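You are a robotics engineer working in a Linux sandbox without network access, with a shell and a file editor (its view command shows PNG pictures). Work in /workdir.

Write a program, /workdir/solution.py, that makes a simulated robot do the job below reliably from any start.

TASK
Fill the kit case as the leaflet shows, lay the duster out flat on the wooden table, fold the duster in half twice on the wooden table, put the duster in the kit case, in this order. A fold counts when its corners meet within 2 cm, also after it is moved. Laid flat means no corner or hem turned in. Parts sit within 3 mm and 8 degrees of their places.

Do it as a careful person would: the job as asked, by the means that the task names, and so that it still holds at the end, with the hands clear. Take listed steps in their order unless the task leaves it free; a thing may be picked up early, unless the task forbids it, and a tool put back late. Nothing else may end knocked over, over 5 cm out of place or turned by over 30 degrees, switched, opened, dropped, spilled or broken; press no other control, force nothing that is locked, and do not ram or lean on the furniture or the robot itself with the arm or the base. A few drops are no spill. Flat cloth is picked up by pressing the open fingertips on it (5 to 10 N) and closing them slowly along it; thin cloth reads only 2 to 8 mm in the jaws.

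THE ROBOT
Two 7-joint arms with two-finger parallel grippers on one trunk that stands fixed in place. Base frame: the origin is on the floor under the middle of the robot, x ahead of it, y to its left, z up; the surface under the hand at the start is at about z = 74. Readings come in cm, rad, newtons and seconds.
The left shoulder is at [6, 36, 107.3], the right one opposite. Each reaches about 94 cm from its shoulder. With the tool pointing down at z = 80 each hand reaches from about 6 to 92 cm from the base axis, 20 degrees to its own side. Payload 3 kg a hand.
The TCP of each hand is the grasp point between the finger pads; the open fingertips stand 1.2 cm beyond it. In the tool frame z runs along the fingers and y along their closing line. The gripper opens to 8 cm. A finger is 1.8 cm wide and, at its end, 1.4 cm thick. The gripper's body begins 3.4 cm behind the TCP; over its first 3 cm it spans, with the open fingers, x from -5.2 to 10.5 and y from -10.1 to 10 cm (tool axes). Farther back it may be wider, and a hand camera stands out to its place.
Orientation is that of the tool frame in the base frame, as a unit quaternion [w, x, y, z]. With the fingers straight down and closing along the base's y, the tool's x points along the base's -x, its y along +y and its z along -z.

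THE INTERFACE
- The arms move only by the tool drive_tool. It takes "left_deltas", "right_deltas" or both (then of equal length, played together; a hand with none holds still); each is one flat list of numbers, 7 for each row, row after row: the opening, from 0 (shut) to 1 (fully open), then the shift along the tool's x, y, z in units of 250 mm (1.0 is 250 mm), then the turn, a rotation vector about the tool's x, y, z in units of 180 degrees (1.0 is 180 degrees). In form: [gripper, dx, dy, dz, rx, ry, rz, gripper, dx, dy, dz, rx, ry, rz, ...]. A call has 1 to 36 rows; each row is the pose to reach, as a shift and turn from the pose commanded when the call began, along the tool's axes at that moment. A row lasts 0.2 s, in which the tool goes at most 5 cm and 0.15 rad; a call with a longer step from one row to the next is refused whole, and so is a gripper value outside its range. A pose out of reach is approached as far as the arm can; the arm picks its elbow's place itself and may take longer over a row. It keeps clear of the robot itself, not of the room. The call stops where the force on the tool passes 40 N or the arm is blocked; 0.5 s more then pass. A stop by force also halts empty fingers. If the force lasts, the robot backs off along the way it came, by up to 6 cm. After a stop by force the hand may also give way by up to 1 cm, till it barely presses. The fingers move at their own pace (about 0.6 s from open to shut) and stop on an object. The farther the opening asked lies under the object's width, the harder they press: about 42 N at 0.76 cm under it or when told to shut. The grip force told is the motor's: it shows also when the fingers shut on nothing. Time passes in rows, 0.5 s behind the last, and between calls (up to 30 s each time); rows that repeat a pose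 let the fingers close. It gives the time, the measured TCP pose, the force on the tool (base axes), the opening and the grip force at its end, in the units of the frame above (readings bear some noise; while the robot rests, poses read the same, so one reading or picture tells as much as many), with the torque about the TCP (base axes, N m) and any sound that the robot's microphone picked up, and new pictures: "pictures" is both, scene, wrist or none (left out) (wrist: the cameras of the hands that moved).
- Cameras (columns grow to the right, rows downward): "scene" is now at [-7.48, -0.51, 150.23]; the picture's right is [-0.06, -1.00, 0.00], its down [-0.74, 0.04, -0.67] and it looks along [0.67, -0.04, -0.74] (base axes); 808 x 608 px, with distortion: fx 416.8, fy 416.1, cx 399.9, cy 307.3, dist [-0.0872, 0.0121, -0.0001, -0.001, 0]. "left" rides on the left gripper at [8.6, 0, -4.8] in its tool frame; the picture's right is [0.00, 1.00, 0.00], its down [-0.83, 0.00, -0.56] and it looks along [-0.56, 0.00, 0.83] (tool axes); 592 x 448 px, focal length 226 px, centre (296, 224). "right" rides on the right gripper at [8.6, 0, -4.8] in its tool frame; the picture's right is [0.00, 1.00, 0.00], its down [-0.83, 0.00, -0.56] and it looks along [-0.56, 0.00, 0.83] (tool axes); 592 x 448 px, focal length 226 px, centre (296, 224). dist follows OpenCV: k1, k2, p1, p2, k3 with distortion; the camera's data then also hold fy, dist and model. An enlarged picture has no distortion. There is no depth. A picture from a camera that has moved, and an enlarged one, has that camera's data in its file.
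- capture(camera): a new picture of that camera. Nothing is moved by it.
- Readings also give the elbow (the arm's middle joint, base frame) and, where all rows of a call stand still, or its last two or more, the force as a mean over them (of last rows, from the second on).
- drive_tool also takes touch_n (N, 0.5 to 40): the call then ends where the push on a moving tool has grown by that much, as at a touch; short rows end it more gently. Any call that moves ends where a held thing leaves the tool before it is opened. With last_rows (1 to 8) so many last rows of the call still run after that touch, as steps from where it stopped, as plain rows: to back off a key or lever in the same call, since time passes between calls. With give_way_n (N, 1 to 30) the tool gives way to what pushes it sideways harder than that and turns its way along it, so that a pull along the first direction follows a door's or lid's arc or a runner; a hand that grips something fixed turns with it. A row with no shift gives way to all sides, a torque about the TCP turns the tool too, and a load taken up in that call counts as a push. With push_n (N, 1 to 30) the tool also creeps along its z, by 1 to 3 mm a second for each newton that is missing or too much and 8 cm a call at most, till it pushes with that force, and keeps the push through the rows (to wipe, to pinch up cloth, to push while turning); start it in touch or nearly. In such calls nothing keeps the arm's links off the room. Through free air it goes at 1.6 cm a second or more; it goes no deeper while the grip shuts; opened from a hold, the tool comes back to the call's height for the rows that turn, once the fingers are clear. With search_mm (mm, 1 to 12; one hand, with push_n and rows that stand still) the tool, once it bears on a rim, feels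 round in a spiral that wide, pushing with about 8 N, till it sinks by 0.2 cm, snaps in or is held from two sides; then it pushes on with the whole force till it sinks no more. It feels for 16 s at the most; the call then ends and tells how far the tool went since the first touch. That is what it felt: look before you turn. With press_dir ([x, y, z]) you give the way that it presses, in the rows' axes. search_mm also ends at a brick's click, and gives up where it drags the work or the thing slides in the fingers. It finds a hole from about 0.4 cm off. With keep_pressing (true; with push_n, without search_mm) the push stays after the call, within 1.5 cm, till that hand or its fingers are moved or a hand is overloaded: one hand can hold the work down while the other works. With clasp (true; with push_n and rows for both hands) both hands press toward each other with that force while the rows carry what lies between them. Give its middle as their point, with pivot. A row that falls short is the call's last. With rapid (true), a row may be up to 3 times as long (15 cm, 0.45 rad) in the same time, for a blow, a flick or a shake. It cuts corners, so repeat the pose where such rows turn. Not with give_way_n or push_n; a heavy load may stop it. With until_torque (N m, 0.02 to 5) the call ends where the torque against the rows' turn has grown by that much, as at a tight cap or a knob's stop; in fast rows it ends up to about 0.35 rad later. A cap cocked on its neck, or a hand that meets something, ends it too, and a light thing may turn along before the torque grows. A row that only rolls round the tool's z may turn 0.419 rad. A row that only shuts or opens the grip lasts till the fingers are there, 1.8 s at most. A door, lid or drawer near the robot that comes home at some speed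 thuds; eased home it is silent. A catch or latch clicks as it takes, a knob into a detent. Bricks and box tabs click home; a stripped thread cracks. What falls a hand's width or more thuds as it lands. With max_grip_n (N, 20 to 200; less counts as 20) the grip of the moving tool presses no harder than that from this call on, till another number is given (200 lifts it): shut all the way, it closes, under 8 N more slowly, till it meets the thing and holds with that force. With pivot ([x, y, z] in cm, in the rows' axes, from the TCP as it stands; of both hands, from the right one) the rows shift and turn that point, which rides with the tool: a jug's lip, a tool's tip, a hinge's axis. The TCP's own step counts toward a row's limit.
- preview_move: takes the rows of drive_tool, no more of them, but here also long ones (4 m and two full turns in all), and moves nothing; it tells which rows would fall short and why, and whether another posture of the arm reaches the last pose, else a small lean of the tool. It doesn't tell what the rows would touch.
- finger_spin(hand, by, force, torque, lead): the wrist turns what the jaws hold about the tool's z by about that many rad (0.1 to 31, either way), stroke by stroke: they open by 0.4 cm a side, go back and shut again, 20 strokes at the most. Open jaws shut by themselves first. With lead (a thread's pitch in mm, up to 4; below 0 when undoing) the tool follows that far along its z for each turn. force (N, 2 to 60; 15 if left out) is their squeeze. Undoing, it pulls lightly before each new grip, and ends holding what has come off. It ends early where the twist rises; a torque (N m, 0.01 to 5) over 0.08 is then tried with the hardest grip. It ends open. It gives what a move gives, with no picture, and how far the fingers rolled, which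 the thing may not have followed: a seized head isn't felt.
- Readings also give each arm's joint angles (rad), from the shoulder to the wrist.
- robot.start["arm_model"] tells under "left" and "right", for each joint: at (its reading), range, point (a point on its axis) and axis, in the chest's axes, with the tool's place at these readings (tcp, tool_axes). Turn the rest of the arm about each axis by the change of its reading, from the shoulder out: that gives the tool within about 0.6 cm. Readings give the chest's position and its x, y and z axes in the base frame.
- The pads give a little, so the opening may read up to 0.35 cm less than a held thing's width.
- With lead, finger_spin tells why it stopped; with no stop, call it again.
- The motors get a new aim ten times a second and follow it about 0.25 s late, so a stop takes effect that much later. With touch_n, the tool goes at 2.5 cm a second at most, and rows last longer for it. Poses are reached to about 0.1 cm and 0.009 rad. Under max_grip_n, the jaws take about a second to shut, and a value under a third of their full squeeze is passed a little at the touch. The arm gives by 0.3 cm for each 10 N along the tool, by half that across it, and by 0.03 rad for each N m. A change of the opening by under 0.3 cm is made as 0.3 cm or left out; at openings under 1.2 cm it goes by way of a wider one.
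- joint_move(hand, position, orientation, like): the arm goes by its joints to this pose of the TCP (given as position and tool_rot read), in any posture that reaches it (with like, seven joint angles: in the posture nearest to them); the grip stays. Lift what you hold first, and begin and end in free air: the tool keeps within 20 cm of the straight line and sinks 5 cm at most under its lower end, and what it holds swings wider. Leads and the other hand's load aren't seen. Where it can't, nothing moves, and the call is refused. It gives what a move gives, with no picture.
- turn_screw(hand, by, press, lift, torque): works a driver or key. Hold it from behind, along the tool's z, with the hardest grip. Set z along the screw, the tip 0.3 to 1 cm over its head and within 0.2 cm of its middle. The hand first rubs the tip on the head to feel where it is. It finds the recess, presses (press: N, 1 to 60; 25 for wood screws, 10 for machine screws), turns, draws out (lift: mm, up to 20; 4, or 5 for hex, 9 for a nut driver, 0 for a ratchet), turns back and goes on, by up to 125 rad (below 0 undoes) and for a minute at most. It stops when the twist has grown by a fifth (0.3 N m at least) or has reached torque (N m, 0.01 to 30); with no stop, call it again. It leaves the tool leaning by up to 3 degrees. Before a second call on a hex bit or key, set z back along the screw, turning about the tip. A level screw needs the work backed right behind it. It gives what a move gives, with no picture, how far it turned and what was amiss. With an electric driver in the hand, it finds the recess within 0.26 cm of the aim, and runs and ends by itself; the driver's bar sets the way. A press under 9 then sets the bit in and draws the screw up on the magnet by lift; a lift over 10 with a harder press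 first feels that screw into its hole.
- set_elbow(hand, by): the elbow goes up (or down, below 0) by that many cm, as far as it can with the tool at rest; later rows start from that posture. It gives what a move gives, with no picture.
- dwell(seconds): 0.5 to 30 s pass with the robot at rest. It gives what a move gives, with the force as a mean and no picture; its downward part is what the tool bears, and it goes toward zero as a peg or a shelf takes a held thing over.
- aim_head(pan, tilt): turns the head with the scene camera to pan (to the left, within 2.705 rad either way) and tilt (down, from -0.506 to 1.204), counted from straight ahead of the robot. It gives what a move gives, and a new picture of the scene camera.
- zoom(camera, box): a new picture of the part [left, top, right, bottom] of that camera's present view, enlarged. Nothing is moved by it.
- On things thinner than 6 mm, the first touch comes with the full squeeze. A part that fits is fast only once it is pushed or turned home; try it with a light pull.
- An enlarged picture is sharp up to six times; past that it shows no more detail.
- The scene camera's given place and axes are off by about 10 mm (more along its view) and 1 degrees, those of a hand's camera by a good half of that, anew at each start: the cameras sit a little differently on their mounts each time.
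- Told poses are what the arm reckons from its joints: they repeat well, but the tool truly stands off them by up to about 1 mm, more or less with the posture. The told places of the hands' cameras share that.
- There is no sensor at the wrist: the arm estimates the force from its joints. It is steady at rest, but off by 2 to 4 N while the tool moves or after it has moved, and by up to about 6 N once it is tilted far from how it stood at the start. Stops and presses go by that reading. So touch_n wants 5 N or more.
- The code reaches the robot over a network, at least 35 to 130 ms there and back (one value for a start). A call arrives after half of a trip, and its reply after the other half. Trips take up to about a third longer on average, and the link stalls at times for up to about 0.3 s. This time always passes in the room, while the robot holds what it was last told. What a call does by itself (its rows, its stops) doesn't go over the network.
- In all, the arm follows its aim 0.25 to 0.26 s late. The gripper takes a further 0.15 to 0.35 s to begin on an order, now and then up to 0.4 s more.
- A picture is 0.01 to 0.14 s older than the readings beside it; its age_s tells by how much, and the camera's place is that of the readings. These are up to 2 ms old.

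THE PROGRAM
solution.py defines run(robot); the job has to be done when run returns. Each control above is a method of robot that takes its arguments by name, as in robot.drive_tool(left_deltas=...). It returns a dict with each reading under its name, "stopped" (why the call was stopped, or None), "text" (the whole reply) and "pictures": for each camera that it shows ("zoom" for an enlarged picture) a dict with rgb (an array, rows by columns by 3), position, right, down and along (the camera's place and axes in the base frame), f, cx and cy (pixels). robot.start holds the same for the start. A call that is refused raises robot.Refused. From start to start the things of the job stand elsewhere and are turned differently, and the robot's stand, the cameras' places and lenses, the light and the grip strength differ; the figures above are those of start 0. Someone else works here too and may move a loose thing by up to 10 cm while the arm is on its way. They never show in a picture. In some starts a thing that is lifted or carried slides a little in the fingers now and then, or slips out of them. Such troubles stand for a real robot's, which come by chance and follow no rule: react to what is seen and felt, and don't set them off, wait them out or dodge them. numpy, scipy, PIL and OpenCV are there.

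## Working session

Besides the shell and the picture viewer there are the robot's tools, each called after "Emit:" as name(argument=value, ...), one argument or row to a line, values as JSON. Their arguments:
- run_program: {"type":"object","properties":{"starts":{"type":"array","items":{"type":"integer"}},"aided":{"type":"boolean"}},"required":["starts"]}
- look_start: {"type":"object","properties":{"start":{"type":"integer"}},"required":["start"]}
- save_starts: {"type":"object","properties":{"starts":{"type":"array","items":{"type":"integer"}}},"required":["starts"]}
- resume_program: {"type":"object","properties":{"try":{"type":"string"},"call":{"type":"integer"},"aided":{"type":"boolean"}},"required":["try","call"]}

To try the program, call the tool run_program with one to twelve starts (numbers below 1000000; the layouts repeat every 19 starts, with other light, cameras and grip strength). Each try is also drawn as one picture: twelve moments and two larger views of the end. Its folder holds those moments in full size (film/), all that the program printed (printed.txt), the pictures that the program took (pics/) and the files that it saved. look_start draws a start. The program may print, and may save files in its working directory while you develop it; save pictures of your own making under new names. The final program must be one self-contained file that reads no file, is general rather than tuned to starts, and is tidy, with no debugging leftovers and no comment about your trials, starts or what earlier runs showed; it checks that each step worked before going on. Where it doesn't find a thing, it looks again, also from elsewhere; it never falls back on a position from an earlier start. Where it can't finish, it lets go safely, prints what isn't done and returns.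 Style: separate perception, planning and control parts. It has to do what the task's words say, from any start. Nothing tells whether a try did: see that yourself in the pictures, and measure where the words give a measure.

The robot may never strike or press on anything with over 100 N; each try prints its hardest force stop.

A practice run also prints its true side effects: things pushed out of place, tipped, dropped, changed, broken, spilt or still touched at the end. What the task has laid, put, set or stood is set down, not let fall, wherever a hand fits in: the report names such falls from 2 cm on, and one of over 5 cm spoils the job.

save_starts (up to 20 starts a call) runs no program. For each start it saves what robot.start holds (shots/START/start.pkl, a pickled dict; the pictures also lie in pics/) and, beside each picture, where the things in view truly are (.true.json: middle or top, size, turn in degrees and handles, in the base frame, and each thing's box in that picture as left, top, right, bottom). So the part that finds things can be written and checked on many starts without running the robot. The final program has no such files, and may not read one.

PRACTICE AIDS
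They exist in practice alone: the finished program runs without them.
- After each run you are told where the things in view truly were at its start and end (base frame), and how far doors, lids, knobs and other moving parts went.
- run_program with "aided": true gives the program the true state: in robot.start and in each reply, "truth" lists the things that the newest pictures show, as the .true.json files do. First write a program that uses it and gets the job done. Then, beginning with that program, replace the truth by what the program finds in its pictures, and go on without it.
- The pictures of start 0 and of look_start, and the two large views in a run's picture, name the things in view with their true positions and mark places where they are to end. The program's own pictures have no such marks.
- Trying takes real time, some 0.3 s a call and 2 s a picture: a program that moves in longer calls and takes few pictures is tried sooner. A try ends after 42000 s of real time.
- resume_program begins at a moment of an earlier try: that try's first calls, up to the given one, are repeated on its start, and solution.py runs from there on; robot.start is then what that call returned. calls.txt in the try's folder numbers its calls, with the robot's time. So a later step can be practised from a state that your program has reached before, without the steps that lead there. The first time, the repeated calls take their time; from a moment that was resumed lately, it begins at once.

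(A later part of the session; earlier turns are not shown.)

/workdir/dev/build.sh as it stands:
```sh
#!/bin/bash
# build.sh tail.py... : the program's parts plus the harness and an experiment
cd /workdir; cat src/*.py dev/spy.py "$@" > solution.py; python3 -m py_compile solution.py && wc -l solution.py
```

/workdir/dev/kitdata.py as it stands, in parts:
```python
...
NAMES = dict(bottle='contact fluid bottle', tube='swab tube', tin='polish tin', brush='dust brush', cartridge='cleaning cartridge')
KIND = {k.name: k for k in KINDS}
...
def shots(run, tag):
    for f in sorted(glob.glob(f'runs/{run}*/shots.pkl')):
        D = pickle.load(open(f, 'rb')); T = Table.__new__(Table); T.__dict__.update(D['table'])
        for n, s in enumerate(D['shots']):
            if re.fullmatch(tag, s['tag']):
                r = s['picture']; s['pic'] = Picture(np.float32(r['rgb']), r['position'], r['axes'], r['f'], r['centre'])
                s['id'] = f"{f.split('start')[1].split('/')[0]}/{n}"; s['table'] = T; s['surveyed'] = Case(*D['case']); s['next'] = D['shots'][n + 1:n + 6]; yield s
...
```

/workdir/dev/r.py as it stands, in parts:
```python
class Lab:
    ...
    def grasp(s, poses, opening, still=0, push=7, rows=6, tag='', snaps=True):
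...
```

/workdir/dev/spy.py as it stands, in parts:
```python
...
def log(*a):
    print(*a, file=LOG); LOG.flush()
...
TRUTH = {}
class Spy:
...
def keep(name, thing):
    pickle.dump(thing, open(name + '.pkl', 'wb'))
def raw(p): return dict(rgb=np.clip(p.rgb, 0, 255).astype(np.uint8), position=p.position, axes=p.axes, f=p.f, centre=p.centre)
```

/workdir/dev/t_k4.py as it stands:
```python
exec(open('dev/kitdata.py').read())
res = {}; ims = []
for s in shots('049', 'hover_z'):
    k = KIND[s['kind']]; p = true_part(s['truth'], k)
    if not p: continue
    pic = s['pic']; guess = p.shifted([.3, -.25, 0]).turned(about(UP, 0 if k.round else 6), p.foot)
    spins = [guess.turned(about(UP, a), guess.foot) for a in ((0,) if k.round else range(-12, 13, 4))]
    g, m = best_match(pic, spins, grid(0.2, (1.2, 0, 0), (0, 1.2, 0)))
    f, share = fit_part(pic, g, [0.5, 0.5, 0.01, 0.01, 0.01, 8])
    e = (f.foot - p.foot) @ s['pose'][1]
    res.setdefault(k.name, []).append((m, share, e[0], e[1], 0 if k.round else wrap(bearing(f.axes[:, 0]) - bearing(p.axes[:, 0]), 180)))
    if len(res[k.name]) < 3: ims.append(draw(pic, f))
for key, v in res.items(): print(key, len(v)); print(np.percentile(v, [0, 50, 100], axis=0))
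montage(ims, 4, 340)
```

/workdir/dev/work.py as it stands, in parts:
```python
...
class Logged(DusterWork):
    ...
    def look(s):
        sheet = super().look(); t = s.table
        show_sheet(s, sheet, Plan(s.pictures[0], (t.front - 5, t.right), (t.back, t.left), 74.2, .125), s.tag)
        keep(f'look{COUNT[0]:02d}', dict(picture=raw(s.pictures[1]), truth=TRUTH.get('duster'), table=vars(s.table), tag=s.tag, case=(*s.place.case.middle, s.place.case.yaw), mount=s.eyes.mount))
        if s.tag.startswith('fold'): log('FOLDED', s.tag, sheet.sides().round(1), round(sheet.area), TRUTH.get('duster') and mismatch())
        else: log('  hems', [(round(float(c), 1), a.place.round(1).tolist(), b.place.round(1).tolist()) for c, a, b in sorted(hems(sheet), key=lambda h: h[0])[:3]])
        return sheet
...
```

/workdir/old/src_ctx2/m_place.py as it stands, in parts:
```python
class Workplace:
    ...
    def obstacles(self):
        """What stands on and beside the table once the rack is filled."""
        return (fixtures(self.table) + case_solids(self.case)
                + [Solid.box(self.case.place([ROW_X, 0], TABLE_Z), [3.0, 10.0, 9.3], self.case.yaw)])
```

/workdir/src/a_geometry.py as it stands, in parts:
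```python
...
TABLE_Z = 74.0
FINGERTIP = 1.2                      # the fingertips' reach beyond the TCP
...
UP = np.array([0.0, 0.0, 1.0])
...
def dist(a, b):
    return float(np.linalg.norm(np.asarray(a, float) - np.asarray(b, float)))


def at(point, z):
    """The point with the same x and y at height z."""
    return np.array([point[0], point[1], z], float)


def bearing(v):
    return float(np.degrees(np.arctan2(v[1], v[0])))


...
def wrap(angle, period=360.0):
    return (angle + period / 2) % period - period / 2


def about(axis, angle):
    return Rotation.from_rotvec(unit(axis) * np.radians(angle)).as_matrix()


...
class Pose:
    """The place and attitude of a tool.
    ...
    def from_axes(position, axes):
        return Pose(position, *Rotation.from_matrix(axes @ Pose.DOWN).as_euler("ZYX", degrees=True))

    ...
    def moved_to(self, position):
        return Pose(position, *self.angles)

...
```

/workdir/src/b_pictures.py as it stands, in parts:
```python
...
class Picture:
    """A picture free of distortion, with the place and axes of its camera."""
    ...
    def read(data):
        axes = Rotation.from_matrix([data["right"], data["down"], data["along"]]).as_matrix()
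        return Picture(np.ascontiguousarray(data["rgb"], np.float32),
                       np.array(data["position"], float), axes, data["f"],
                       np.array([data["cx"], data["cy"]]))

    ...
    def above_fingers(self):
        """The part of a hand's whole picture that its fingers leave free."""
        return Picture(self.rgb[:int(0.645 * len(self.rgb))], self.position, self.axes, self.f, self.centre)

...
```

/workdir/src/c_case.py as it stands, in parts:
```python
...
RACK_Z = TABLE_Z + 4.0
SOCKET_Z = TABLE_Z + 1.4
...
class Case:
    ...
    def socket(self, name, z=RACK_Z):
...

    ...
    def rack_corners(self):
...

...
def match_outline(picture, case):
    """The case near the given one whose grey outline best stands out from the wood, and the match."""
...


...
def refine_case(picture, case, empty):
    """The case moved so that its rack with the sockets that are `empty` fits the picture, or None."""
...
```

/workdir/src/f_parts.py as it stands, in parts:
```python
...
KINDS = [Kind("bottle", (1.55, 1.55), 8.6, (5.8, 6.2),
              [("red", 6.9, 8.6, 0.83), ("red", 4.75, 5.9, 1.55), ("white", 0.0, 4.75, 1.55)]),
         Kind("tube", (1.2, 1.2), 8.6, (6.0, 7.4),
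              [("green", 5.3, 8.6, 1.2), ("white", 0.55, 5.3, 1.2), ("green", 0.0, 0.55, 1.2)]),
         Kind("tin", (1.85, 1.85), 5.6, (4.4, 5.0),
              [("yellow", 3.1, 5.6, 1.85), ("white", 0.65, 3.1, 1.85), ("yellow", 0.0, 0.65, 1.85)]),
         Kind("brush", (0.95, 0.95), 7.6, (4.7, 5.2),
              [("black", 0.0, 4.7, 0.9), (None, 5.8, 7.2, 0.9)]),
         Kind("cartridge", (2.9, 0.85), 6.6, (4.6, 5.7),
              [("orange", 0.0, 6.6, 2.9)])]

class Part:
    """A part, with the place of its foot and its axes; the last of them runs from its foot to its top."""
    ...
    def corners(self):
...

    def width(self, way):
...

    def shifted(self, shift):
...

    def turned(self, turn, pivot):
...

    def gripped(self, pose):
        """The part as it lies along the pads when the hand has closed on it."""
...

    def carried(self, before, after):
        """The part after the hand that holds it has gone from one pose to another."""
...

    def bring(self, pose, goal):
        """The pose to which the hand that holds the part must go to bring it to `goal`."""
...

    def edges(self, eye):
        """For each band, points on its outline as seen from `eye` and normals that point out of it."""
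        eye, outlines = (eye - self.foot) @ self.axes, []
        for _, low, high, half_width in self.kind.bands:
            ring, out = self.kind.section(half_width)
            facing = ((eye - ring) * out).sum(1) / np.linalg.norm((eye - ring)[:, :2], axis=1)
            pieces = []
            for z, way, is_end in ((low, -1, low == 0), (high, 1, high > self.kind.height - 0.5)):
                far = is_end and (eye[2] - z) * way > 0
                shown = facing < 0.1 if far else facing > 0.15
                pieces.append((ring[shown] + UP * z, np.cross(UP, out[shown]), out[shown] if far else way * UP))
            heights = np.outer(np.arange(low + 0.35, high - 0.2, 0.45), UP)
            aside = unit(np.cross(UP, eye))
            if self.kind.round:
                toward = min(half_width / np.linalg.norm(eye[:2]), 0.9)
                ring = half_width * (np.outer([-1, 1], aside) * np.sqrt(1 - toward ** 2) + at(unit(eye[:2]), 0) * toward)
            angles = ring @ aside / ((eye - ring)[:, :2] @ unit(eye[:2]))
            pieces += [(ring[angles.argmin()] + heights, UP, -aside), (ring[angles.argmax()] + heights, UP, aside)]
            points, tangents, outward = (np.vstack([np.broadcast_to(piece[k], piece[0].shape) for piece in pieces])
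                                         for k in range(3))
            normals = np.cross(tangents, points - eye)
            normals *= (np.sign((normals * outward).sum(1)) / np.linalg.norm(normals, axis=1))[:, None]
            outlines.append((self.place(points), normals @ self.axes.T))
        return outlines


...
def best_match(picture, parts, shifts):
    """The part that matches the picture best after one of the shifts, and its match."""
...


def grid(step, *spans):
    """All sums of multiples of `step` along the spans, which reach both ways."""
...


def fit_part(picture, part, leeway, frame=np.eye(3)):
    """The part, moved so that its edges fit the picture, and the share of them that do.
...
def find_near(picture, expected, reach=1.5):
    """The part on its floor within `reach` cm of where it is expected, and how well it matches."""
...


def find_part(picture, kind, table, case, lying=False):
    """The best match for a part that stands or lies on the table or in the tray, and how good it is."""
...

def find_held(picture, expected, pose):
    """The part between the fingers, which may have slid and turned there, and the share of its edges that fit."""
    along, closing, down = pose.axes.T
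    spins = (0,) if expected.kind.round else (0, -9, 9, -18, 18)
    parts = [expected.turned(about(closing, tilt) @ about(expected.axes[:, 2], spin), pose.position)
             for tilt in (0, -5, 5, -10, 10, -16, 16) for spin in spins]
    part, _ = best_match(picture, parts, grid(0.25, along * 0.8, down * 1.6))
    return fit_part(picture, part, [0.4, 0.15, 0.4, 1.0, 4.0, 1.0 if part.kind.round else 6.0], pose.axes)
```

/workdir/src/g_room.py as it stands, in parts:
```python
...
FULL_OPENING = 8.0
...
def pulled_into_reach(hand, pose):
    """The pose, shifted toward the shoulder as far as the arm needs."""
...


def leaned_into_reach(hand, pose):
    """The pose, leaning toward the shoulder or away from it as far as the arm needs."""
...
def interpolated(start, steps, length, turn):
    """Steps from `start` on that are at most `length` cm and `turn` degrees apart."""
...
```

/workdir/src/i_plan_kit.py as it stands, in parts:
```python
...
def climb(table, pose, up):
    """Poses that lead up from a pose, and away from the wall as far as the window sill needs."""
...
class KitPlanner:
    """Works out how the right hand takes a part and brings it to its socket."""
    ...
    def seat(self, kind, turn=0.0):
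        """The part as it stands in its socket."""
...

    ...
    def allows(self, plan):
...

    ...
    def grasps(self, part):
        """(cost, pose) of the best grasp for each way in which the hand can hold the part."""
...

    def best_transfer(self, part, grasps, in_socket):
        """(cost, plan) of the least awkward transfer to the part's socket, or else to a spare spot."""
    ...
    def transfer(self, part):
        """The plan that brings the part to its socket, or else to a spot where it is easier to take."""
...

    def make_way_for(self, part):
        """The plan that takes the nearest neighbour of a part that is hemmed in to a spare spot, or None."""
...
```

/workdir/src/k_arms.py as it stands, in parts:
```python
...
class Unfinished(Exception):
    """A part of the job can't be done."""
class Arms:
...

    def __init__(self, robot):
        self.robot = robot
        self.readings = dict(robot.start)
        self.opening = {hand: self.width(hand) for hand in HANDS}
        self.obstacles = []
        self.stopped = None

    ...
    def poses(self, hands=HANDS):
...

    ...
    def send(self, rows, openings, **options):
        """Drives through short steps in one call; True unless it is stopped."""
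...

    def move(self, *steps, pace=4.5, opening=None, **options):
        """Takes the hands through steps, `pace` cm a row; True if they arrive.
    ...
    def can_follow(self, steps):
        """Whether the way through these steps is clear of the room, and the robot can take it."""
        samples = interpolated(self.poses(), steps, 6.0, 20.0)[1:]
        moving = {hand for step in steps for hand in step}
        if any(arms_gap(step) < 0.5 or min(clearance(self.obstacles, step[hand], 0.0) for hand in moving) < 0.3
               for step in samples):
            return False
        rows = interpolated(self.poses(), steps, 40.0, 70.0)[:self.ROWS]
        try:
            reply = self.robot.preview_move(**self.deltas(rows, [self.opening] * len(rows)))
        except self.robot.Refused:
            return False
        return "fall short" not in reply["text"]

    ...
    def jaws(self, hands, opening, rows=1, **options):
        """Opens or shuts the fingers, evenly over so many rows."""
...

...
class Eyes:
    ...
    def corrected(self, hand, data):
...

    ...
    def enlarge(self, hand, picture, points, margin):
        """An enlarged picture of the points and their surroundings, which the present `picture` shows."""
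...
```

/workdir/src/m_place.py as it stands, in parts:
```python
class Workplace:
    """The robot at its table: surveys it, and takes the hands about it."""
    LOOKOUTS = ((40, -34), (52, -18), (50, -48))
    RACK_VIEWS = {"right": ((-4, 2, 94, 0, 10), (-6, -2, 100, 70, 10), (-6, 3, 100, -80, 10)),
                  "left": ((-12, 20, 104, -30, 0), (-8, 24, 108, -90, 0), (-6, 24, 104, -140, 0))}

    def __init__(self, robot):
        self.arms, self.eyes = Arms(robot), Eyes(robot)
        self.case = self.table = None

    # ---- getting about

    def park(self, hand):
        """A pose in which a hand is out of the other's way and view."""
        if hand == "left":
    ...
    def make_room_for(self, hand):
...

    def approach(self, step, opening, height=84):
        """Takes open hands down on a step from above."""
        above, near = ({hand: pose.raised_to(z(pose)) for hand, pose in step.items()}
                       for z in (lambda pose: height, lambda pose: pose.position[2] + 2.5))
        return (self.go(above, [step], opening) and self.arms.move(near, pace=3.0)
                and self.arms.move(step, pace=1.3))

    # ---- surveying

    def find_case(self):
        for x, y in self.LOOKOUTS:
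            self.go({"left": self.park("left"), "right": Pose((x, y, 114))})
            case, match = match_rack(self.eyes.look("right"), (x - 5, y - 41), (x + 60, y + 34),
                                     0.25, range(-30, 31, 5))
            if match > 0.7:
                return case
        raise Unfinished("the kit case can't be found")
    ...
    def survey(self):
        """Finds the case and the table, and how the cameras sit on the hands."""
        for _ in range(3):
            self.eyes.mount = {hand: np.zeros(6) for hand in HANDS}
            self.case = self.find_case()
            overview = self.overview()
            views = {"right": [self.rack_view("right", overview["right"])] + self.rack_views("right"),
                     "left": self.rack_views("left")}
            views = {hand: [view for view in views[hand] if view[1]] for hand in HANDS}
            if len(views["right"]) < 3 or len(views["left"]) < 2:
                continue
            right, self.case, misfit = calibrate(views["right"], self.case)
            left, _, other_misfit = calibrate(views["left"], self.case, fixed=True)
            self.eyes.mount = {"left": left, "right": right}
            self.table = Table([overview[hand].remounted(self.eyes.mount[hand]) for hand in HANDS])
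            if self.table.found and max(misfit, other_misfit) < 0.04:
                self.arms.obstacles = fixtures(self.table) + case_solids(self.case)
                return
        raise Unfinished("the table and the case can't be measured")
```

```bash
cd /workdir && python3 - <<'EOF'
p='/workdir/src/f_parts.py'; s=open(p).read()
s=s.replace('[("red", 6.9, 8.6, 0.83), ("red", 4.75, 5.9, 1.55), ("white", 0.0, 4.75, 1.55)]','[("red", 6.65, 8.45, 0.87), ("red", 4.8, 5.8, 1.55), ("white", 0.0, 4.8, 1.55)]')
s=s.replace('[("green", 5.3, 8.6, 1.2), ("white", 0.55, 5.3, 1.2), ("green", 0.0, 0.55, 1.2)]','[("green", 5.25, 8.4, 1.22), ("white", 0.55, 5.25, 1.2), ("green", 0.0, 0.55, 1.2)]')
s=s.replace('[("yellow", 3.1, 5.6, 1.85), ("white", 0.65, 3.1, 1.85), ("yellow", 0.0, 0.65, 1.85)]','[("yellow", 3.05, 5.6, 1.87), ("white", 0.65, 3.05, 1.85), ("yellow", 0.0, 0.65, 1.85)]')
s=s.replace('[("black", 0.0, 4.7, 0.9), (None, 5.8, 7.2, 0.9)]','[("black", 0.0, 4.75, 0.92), (None, 5.75, 7.15, 0.88)]')
s=s.replace('[("orange", 0.0, 6.6, 2.9)]','[("orange", 0.1, 6.4, 2.9)]').replace("((low, -1, low == 0), (high","((low, -1, low < 0.2), (high")
open(p,'w').write(s)
EOF
python3 dev/t_k4.py | tr '\n' ' ' | sed 's/\]\] /]]\n/g'; echo; python3 dev/t_k10.py | grep offset
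```

```text
bottle 10 [[ 0.75  0.88 -0.14 -0.14  0.  ]  [ 0.89  0.95 -0.06 -0.02  0.  ]  [ 0.9   1.   -0.01  0.09  0.  ]]
tube 12 [[ 0.84  0.91 -0.24 -0.18  0.  ]  [ 0.88  0.95 -0.13 -0.01  0.  ]  [ 0.92  0.97 -0.04  0.06  0.  ]]
tin 12 [[ 0.71  0.81 -0.17 -0.13  0.  ]  [ 0.82  0.94  0.03 -0.    0.  ]  [ 0.85  0.99  0.17  0.18  0.  ]]
brush 13 [[ 0.71  0.82 -0.35 -0.12  0.  ]  [ 0.8   0.87 -0.18 -0.05  0.  ]  [ 0.85  0.96 -0.02  0.13  0.  ]]
cartridge 12 [[ 0.82  0.85 -0.21 -0.16 -0.93]  [ 0.9   0.98 -0.11 -0.02 -0.02]  [ 0.97  1.   -0.02  0.02  0.93]]

bottle offset [-0.06 -0.02 -0.08] [-0.06 -0.02 -0.09]
tube offset [-0.15 -0.01  0.02] [-0.12 -0.02 -0.11]
tin offset [-0.03 -0.    0.12] [-0.19  0.    0.16]
brush offset [-0.15 -0.06 -0.01] [ 0.06 -0.01 -0.11]
cartridge offset [-0.1  -0.02  0.  ] [-0.09  0.   -0.05]
```

```bash
cd /workdir && cat > dev/t_k5.py <<'EOF'
exec(open('dev/kitdata.py').read())
res = {}; rng = np.random.default_rng(0); T0 = []
for s in shots('049', 'held'):
    k = KIND[s['kind']]; t = s['truth'][NAMES[k.name]]; pic = s['next'][0]; r = pic['picture']; pic = Picture(np.float32(r['rgb']), r['position'], r['axes'], r['f'], r['centre'])
    pose = Pose.from_axes(*s['pose']); ex = Part(k, *s['expect'])
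    if s['width'] < .5 or dist(ex.middle, t['centre']) > .25: continue
    for name, wrong in (('same', ex), ('slid', ex.shifted(UP * .7)), ('turned', ex.turned(about(pose.axes[:, 1], 9), pose.position)), ('both', ex.turned(about(pose.axes[:, 1], -7), pose.position).shifted(UP * .5 + pose.axes[:, 0] * .3))):
        t0 = time.time(); f, share = find_held(pic, wrong, pose); T0.append(time.time() - t0); e = (f.foot - ex.foot) @ pose.axes
        res.setdefault((k.name, name), []).append((share, np.hypot(*(f.foot - ex.foot)[:2]), abs(f.foot[2] - ex.foot[2]), f.tilt))
for key, v in res.items(): print(key, len(v), *np.percentile(v, [0, 50, 100], axis=0).T)
print(np.mean(T0))
EOF
python3 - <<'EOF'
p='/workdir/src/f_parts.py'; s=open(p).read()
s=s[:s.index('def find_held(')]+'''def find_held(picture, expected, pose):
    """The part between the fingers, and the share of its edges that fit.

    It is taken to be as expected, unless its edges show that it has slid or turned on the pads.
    """
    along, closing, down = pose.axes.T
    share = fit_part(picture, expected, [0.1, 0.1, 0.1, 0.3, 0.3, 1.0], pose.axes)[1]
    fits = [(expected, share + 0.12)]
    for tilt in (0, -6, 6, -12, 12, -20, 20) if share < 0.88 else ():
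        start = best_match(picture, [expected.turned(about(closing, tilt), pose.position)],
                           grid(0.2, along * 0.6, down * 2.0))[0]
        fits.append(fit_part(picture, start, [0.3, 0.1, 0.3, 0.5, 3.0, 2.0], pose.axes))
    return max(fits, key=lambda fit: fit[1])
'''
open(p,'w').write(s)
EOF
python3 dev/t_k5.py
```

```text
('bottle', 'same') 10 [0.85 1.04 1.09] [0. 0. 0.] [0. 0. 0.] [0.14 0.22 0.43]
('bottle', 'slid') 10 [0.7  0.94 0.98] [0.04 0.08 0.38] [0.02 0.1  0.16] [0.21 0.8  5.23]
('bottle', 'turned') 10 [0.73 0.98 1.09] [0.11 0.91 0.98] [0.06 0.08 0.16] [1.06 8.87 9.23]
('bottle', 'both') 10 [0.8  0.96 1.09] [0.04 0.24 0.51] [0.03 0.26 0.54] [0.37 3.91 7.21]
('tube', 'same') 9 [0.99 1.07 1.1 ] [0. 0. 0.] [0. 0. 0.] [0.09 0.21 0.43]
('tube', 'slid') 9 [0.95 1.02 1.09] [0.   0.   0.07] [0.09 0.7  0.7 ] [0.09 0.21 0.43]
('tube', 'turned') 9 [0.91 0.95 0.98] [0.07 0.16 1.15] [0.04 0.09 0.18] [0.08 0.78 9.23]
('tube', 'both') 9 [0.91 0.95 1.  ] [0.07 0.1  0.6 ] [0.01 0.11 0.56] [0.09 0.78 7.33]
('tin', 'same') 9 [1.01 1.04 1.09] [0. 0. 0.] [0. 0. 0.] [0.08 0.15 0.35]
('tin', 'slid') 9 [0.89 0.93 0.98] [0.   0.31 0.41] [0.04 0.14 0.7 ] [0.23 1.6  3.45]
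('tin', 'turned') 9 [0.91 0.99 1.07] [0.31 0.77 0.79] [0.05 0.06 0.2 ] [1.55 8.99 9.15]
('tin', 'both') 9 [0.91 0.98 1.01] [0.1  0.3  0.35] [0.11 0.39 0.54] [1.57 6.85 7.27]
('brush', 'same') 8 [0.94 1.04 1.11] [0. 0. 0.] [0. 0. 0.] [0.01 0.16 0.29]
('brush', 'slid') 8 [0.86 0.94 1.08] [0.   0.09 0.22] [0.08 0.14 0.7 ] [0.14 0.6  2.79]
('brush', 'turned') 8 [0.83 0.97 1.04] [0.04 0.14 0.82] [0.05 0.13 0.32] [0.12 1.46 9.19]
('brush', 'both') 8 [0.82 0.97 1.09] [0.03 0.33 0.34] [0.13 0.51 0.59] [0.39 6.73 7.18]
('cartridge', 'same') 10 [0.9  1.03 1.12] [0. 0. 0.] [0. 0. 0.] [0.08 0.24 0.34]
('cartridge', 'slid') 10 [0.91 0.96 1.12] [0.   0.14 0.51] [0.02 0.33 0.7 ] [0.14 2.73 4.37]
('cartridge', 'turned') 10 [0.88 0.97 1.  ] [0.01 0.12 0.89] [0.   0.04 0.34] [0.98 3.03 8.76]
('cartridge', 'both') 10 [0.9  0.96 1.05] [0.01 0.28 0.51] [0.02 0.18 0.6 ] [0.53 3.68 7.24]
0.12253849013991978
```

```bash
cd /workdir && python3 - <<'EOF'
p='/workdir/src/f_parts.py'; s=open(p).read()
open('/workdir/dev/find_held.py','w').write(s[s.index('def find_held('):])
s=s[:s.index('def find_held(')].rstrip('\n')+'\n'
open(p,'w').write(s)
p='/workdir/src/k_arms.py'; s=open(p).read()
s=s.replace("samples = interpolated(self.poses(), steps, 6.0, 20.0)[1:]","samples = interpolated(self.poses(), steps, 3.0, 10.0)[1:]")
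s=s.replace("for hand in moving) < 0.3\n","for hand in moving) < 0.2\n")
open(p,'w').write(s)
p='/workdir/src/m_place.py'; s=open(p).read()
s=s.replace('''    # ---- surveying
''','''    def hop(self, goal, opening=None):
        """Takes the right hand over the things on the table to a pose; True if it arrives."""
        start, middle = self.arms.pose("right"), self.case.place([-3, -4])
        for height in (94, 104):
            up, down = ([leaned_into_reach("right", higher) for higher in climb(
                self.table, pose, height - pose.position[2]) if pose.position[2] < height] for pose in (start, goal))
            leaving, coming = (leaned_into_reach("right", pose.moved_to(at(middle, height))) for pose in (start, goal))
            for detour in ([], [leaving], [coming], [leaving, coming]):
                steps = [{"right": pose} for pose in (*up, *detour, *down[::-1], goal)]
                if self.arms.can_follow(steps):
                    return self.arms.move(*steps, opening=opening)
        return False

    # ---- surveying

    def case_views(self):
        """Pictures of the case and its surroundings, from one side after another."""
        for x, y, yaw in self.CASE_VIEWS:
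            if self.hop(pulled_into_reach("right", Pose(self.case.place([x, y], 109), yaw, 5)), FULL_OPENING):
                yield self.eyes.look("right")

    def remeasure_case(self, picture, empty):
        """Takes up the place of the case from a picture; False if that doesn't show it."""
        rough, match = match_outline(picture.above_fingers(), self.case)
        case = match > 0.55 and refine_case(self.eyes.enlarge("right", picture, rough.rack_corners(), 1.0), rough, empty)
        self.case = case or self.case
        return bool(case)
''')
s=s.replace('''    def __init__(self, robot):
        self.arms, self.eyes = Arms''','''    CASE_VIEWS = ((6, -6, -90), (-3, -11, 0), (16, -6, -60), (-3, 16, 0), (-12, 0, -90))

    def __init__(self, robot):
        self.arms, self.eyes = Arms''').replace('''(-6, 24, 104, -140, 0))}

    CASE_VIEWS''','''(-6, 24, 104, -140, 0))}
    CASE_VIEWS''')
open(p,'w').write(s)
EOF
cat > src/n_kit.py <<'EOF'


class KitWork:
    """Stands the parts in their sockets, in the order of the leaflet's steps."""
    GRIP_FORCE = 25
    FOUND, SURE = 0.4, 0.58          # matches from which a part is looked at closely, and no longer sought

    def __init__(self, place):
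        self.place, self.arms, self.eyes, self.table = place, place.arms, place.eyes, place.table
        self.loose, self.seated = {}, []
        self.grip = None             # the part in the hand and the hand's pose, when it was taken

    def planner(self, kind=None):
        """A planner for the table as it was last seen; the arm keeps clear of all but the part of this kind."""
        planner = KitPlanner(self.table, self.place.case, list(self.loose.values()), self.seated)
        self.arms.obstacles = planner.obstacles(kind)
        return planner

    def empty_sockets(self):
        return [kind.name for kind in KINDS if kind not in self.seated]

    # ---- looking

    def find_parts(self, thorough):
        """Looks from one side after another till the case and the loose parts are found."""
        best = {kind: (None, self.FOUND) for kind in KINDS if kind not in self.seated}
        measured = False
        for picture in self.place.case_views():
            measured = measured or self.place.remeasure_case(picture, self.empty_sockets())
            for kind, lying in itertools.product(best, (False, True)):
                if best[kind][1] < self.SURE or thorough:
                    found = find_part(picture.above_fingers(), kind, self.table, self.place.case, lying)
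                    best[kind] = max(best[kind], found, key=lambda pair: pair[1])
            if measured and not thorough and all(match > self.SURE for _, match in best.values()):
                break
        if not measured:
            raise Unfinished("the kit case can't be found again")
        self.loose = {kind: part for kind, (part, _) in best.items() if part}

    def look_closely(self, expected):
        """The part as an enlarged picture shows it near where it is expected, and its match."""
        return find_near(self.eyes.enlarge("right", self.eyes.look("right"), expected.corners(), 1.5), expected)

    def aim(self, plan):
        """Takes the open hand above the part; returns the plan corrected by a close look, or None."""
        kind = plan.part.kind
        for _ in range(3):
            self.planner(kind)
            if not (plan and self.place.hop(climb(self.table, plan.grasp, EXIT)[-1], plan.opening)):
                break
            part, match = self.look_closely(plan.part)
            if match < self.SURE:
                break
            self.loose[kind], planner = part, self.planner(kind)
            if planner.allows(plan.corrected(part)):
                return plan.corrected(part)
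            plan = planner.best_transfer(part, planner.grasps(part), plan.in_socket)[1]
        return None

    # ---- taking and letting go

    def follow(self, poses, **options):
        return self.arms.move(*({"right": pose} for pose in poses), **options)

    def held(self):
        """The part in the hand, where it should be now."""
        part, pose = self.grip
        return part.carried(pose, self.arms.pose("right"))

    def holds(self):
        return self.arms.width("right") > 1.0

    def withdraw(self):
        return self.follow(climb(self.table, self.arms.pose("right"), EXIT), pace=1.6)

    def take(self, plan):
        """Comes down on the part, grips it and lifts it clear of the others; True if the hand holds it."""
        arms, way = self.arms, climb(self.table, plan.grasp, EXIT)[::-1]
        if self.follow(way, pace=2.0) and self.follow([plan.grasp], pace=0.5, touch_n=8):
            arms.jaws(["right"], 0.0, max_grip_n=self.GRIP_FORCE)
            if abs(arms.width("right") - plan.width) < 0.5:
                self.grip = plan.part.gripped(arms.pose("right")), arms.pose("right")
                self.withdraw()
                return self.holds()
            arms.jaws(["right"], plan.opening)
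        self.withdraw()
        return False

    def let_go(self):
        self.arms.jaws(["right"], min(self.arms.width("right") + 0.9, FULL_OPENING))
        self.grip = None
        self.withdraw()

    # ---- putting down

    def hover(self, goal):
        """Brings the held part above its goal; True if it is still in the hand there."""
        return self.place.hop(self.held().bring(self.arms.pose("right"), goal).shifted(UP * 7.1)) and self.holds()

    def lower(self, goal, floor):
        """Lowers the held part toward its goal, from a little above `floor` on by touch."""
        put = self.held().bring(self.arms.pose("right"), goal)
        self.follow([put.shifted(UP * (floor + 2.2 - goal.foot[2]))], pace=1.5)
        self.follow([put.shifted(UP * -0.6)], pace=0.25, touch_n=6)

    def push(self, force, **options):
        now = self.arms.poses(["right"])
        self.arms.send([now] * 6, [{"right": 0.0}] * 6, push_n=force, press_dir=(-UP @ now["right"].axes).tolist(),
                       **options)

    def insert(self, goal):
        """Puts the held part in its socket, and pushes it home; False if it doesn't go in."""
        planner, empty = self.planner(goal.kind), self.empty_sockets()
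        if not self.hover(goal):
            return False
        picture = self.eyes.enlarge("right", self.eyes.look("right"), self.place.case.rack_corners(), 0.8)
        case = refine_case(picture, self.place.case, empty)
        if not case or dist(case.middle, self.place.case.middle) > 0.8:
            return False
        self.place.case = case
        goal = self.planner(goal.kind).seat(goal.kind, bearing(goal.axes[:, 0]) - planner.case.yaw)
        self.lower(goal, RACK_Z)
        if self.held().foot[2] > RACK_Z - 0.2:
            self.push(8, search_mm=4)
        for force in (12, 30):
            if SOCKET_Z + 0.12 < self.held().foot[2] < RACK_Z - 0.2:
                self.push(force)
        if self.held().foot[2] > RACK_Z - 0.7:
            self.withdraw()
            return False
        self.let_go()
        return self.press_home(goal)

    def press_home(self, part):
        """Feels for the top of a part in its socket, and presses on it if it stands proud; True if it is home."""
        arms = self.arms
        home = Pose(part.place([0, 0, part.kind.height + FINGERTIP]), arms.pose("right").yaw)
        if self.look_closely(part)[1] < 0.3 or not self.follow([home.shifted(UP * 3.2)], pace=2.0, opening=0.0):
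            return False
        self.follow([home.shifted(UP * -0.5)], pace=0.25, touch_n=6)
        for force in (15, 30):
            if arms.pose("right").position[2] > home.position[2] + 0.2:
                self.push(force)
        proud = arms.pose("right").position[2] - home.position[2]
        self.withdraw()
        return abs(proud) < 0.3

    def set_down(self, goal):
        """Stands the held part on the table."""
        if self.hover(goal):
            self.lower(goal, TABLE_Z)
            self.let_go()

    def set_aside(self):
        """Stands the held part on a spare spot."""
        planner = self.planner(self.held().kind)
        plan = planner.best_transfer(self.held(), [(0.0, self.arms.pose("right"))], False)[1]
        if plan:
            self.set_down(plan.goal)

    # ---- the whole

    def fit(self, kind):
        """Gets one part into its socket."""
        thorough = False
        for _ in range(8):
            self.planner()
            self.find_parts(thorough)
            part, planner = self.loose.get(kind), self.planner()
            plan = self.aim(planner.transfer(part) or planner.make_way_for(part)) if part else None
            thorough = not plan
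            if not (plan and self.take(plan)):
                continue
            if not plan.in_socket:
                self.set_down(plan.goal)
            elif self.insert(plan.goal):
                self.seated.append(kind)
                del self.loose[kind]
                return
            if self.grip and self.holds():
                self.set_aside()
            if self.grip and self.holds():
                break
        raise Unfinished(f"the {kind.name} is not in its socket")

    def run(self):
        self.place.make_room_for("right")
        for kind in KINDS:
            self.fit(kind)
EOF
sed -i 's/        kind = plan.part.kind\n        for _ in range(3):/X/' src/n_kit.py
python3 - <<'EOF'
p='/workdir/src/n_kit.py'; s=open(p).read()
s=s.replace('''        kind = plan.part.kind
        for _ in range(3):
            self.planner(kind)
            if not (plan and self.place.hop(climb(self.table, plan.grasp, EXIT)[-1], plan.opening)):
                break
''','''        for _ in range(3):
            if not (plan and self.place.hop(climb(self.table, plan.grasp, EXIT)[-1], plan.opening)):
                break
''').replace("self.loose[kind], planner = part, self.planner(kind)\n","self.loose[part.kind] = part\n            planner = self.planner(part.kind)\n")
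open(p,'w').write(s)
EOF
cat > dev/kit.py <<'EOF'
NAMES = dict(bottle='contact fluid bottle', tube='swab tube', tin='polish tin', brush='dust brush', cartridge='cleaning cartridge')
SHOTS = []
def told(kind):
    t = TRUTH.get(NAMES[kind.name]); return t and (t['centre'], t['yaw'], t['tilt'])
def off(part):
    t = TRUTH.get(NAMES[part.kind.name]); return t and ((part.middle - t['centre']).round(2).tolist(), t['tilt'], 0 if part.kind.round else round(wrap(bearing(part.axes[:, 0]) - t['yaw'], 180), 1))
def shot(tag, kind, picture, arms, **more):
    SHOTS.append(dict(tag=tag, kind=kind and kind.name, picture=raw(picture), pose=(arms.pose('right').position, arms.pose('right').axes), width=arms.width('right'), truth=copy.deepcopy(TRUTH), call=arms.robot.n, **more))
class LoggedPlace(Workplace):
    def case_views(s):
        for p in super().case_views(): shot('over', None, p, s.arms); yield p
    def remeasure_case(s, picture, empty):
        ok = super().remeasure_case(picture, empty); t = TRUTH.get('kit case'); log('CASE', ok, s.case.middle, round(s.case.yaw, 1), t and (t['centre'], t['yaw'] + 90)); return ok
    def hop(s, goal, opening=None):
        ok = super().hop(goal, opening)
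        if not ok: log('HOPFAIL', goal.position, goal.angles, s.arms.stopped)
        return ok
class LoggedKit(KitWork):
    def find_parts(s, thorough):
        n = len(SHOTS); super().find_parts(thorough); log('PARTS', len(SHOTS) - n, 'views', 't', s.arms.readings['time'], 'call', s.arms.robot.n, {k.name: (p.foot[:2].round(1).tolist(), round(p.tilt), off(p)) for k, p in s.loose.items()})
    def look_closely(s, expected):
        pic = s.eyes.enlarge("right", s.eyes.look("right"), expected.corners(), 1.5); part, match = find_near(pic, expected)
        shot('close', expected.kind, pic, s.arms, expect=(expected.foot, expected.axes)); log('CLOSE', expected.kind.name, round(match, 2), 'moved', (part.foot - expected.foot).round(2), 'err', off(part)); return part, match
    def aim(s, plan):
        log('PLAN', plan and (plan.part.kind.name, plan.grasp.position.round(1).tolist(), plan.grasp.angles.round().tolist(), plan.part.bring(plan.grasp, plan.goal).angles.round().tolist(), plan.in_socket)); return super().aim(plan)
    def snap(s, tag):
        if not s.grip: return
        h = s.held(); shot(tag, h.kind, s.eyes.look('right'), s.arms, expect=(h.foot, h.axes)); log(tag.upper(), h.kind.name, s.arms.width('right'), off(h))
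    def take(s, plan):
        ok = super().take(plan); log('TAKE', ok, plan.part.kind.name, s.arms.width('right'), round(plan.width, 2)); TRUTH and s.snap('lifted'); return ok
    def hover(s, goal):
        ok = super().hover(goal); TRUTH and s.snap('held'); return ok
    def lower(s, goal, floor):
        super().lower(goal, floor); log('DOWN', goal.kind.name, (s.held().foot - goal.foot).round(2), s.arms.force('right'))
    def push(s, force, **o):
        super().push(force, **o); log('PUSH', force, o, s.held().foot.round(2) if s.grip else s.arms.pose('right').position, s.arms.force('right'))
    def insert(s, goal):
        ok = super().insert(goal); log('INSERT', ok, goal.kind.name, s.place.case.socket(goal.kind.name)[:2], told(goal.kind)); return ok
    def set_aside(s):
        log('ASIDE'); return super().set_aside()
def keep_shots(place):
    keep('shots', dict(shots=SHOTS, table=vars(place.table), case=(*place.case.middle, place.case.yaw), mount=place.eyes.mount))
EOF
cat > dev/k2.py <<'EOF'
def run(robot):
    robot = Spy(robot)
    try:
        place = LoggedPlace(robot); place.survey(); log('SURVEY', robot.time); LoggedKit(place).run(); print('done', robot.time)
        for p in place.case_views(): place.remeasure_case(p, []); break
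    except Unfinished as e: print('unfinished', e)
    except Exception: log(traceback.format_exc()); print('crashed')
    keep_shots(place)
EOF
dev/build.sh dev/work.py dev/kit.py dev/k2.py
```

```text
2250 solution.py
```

```bash
cd /workdir && python3 - <<'EOF'
p='/workdir/src/n_kit.py'; s=open(p).read()
s=s.replace('''        return self.arms.width("right") > 1.0''','''        return self.arms.opening["right"] == 0 and self.arms.width("right") > 1.0''')
s=s.replace("if self.grip and self.holds():","if self.holds():")
open(p,'w').write(s)
EOF
dev/build.sh dev/work.py dev/kit.py dev/k2.py
```

```text
2250 solution.py
```

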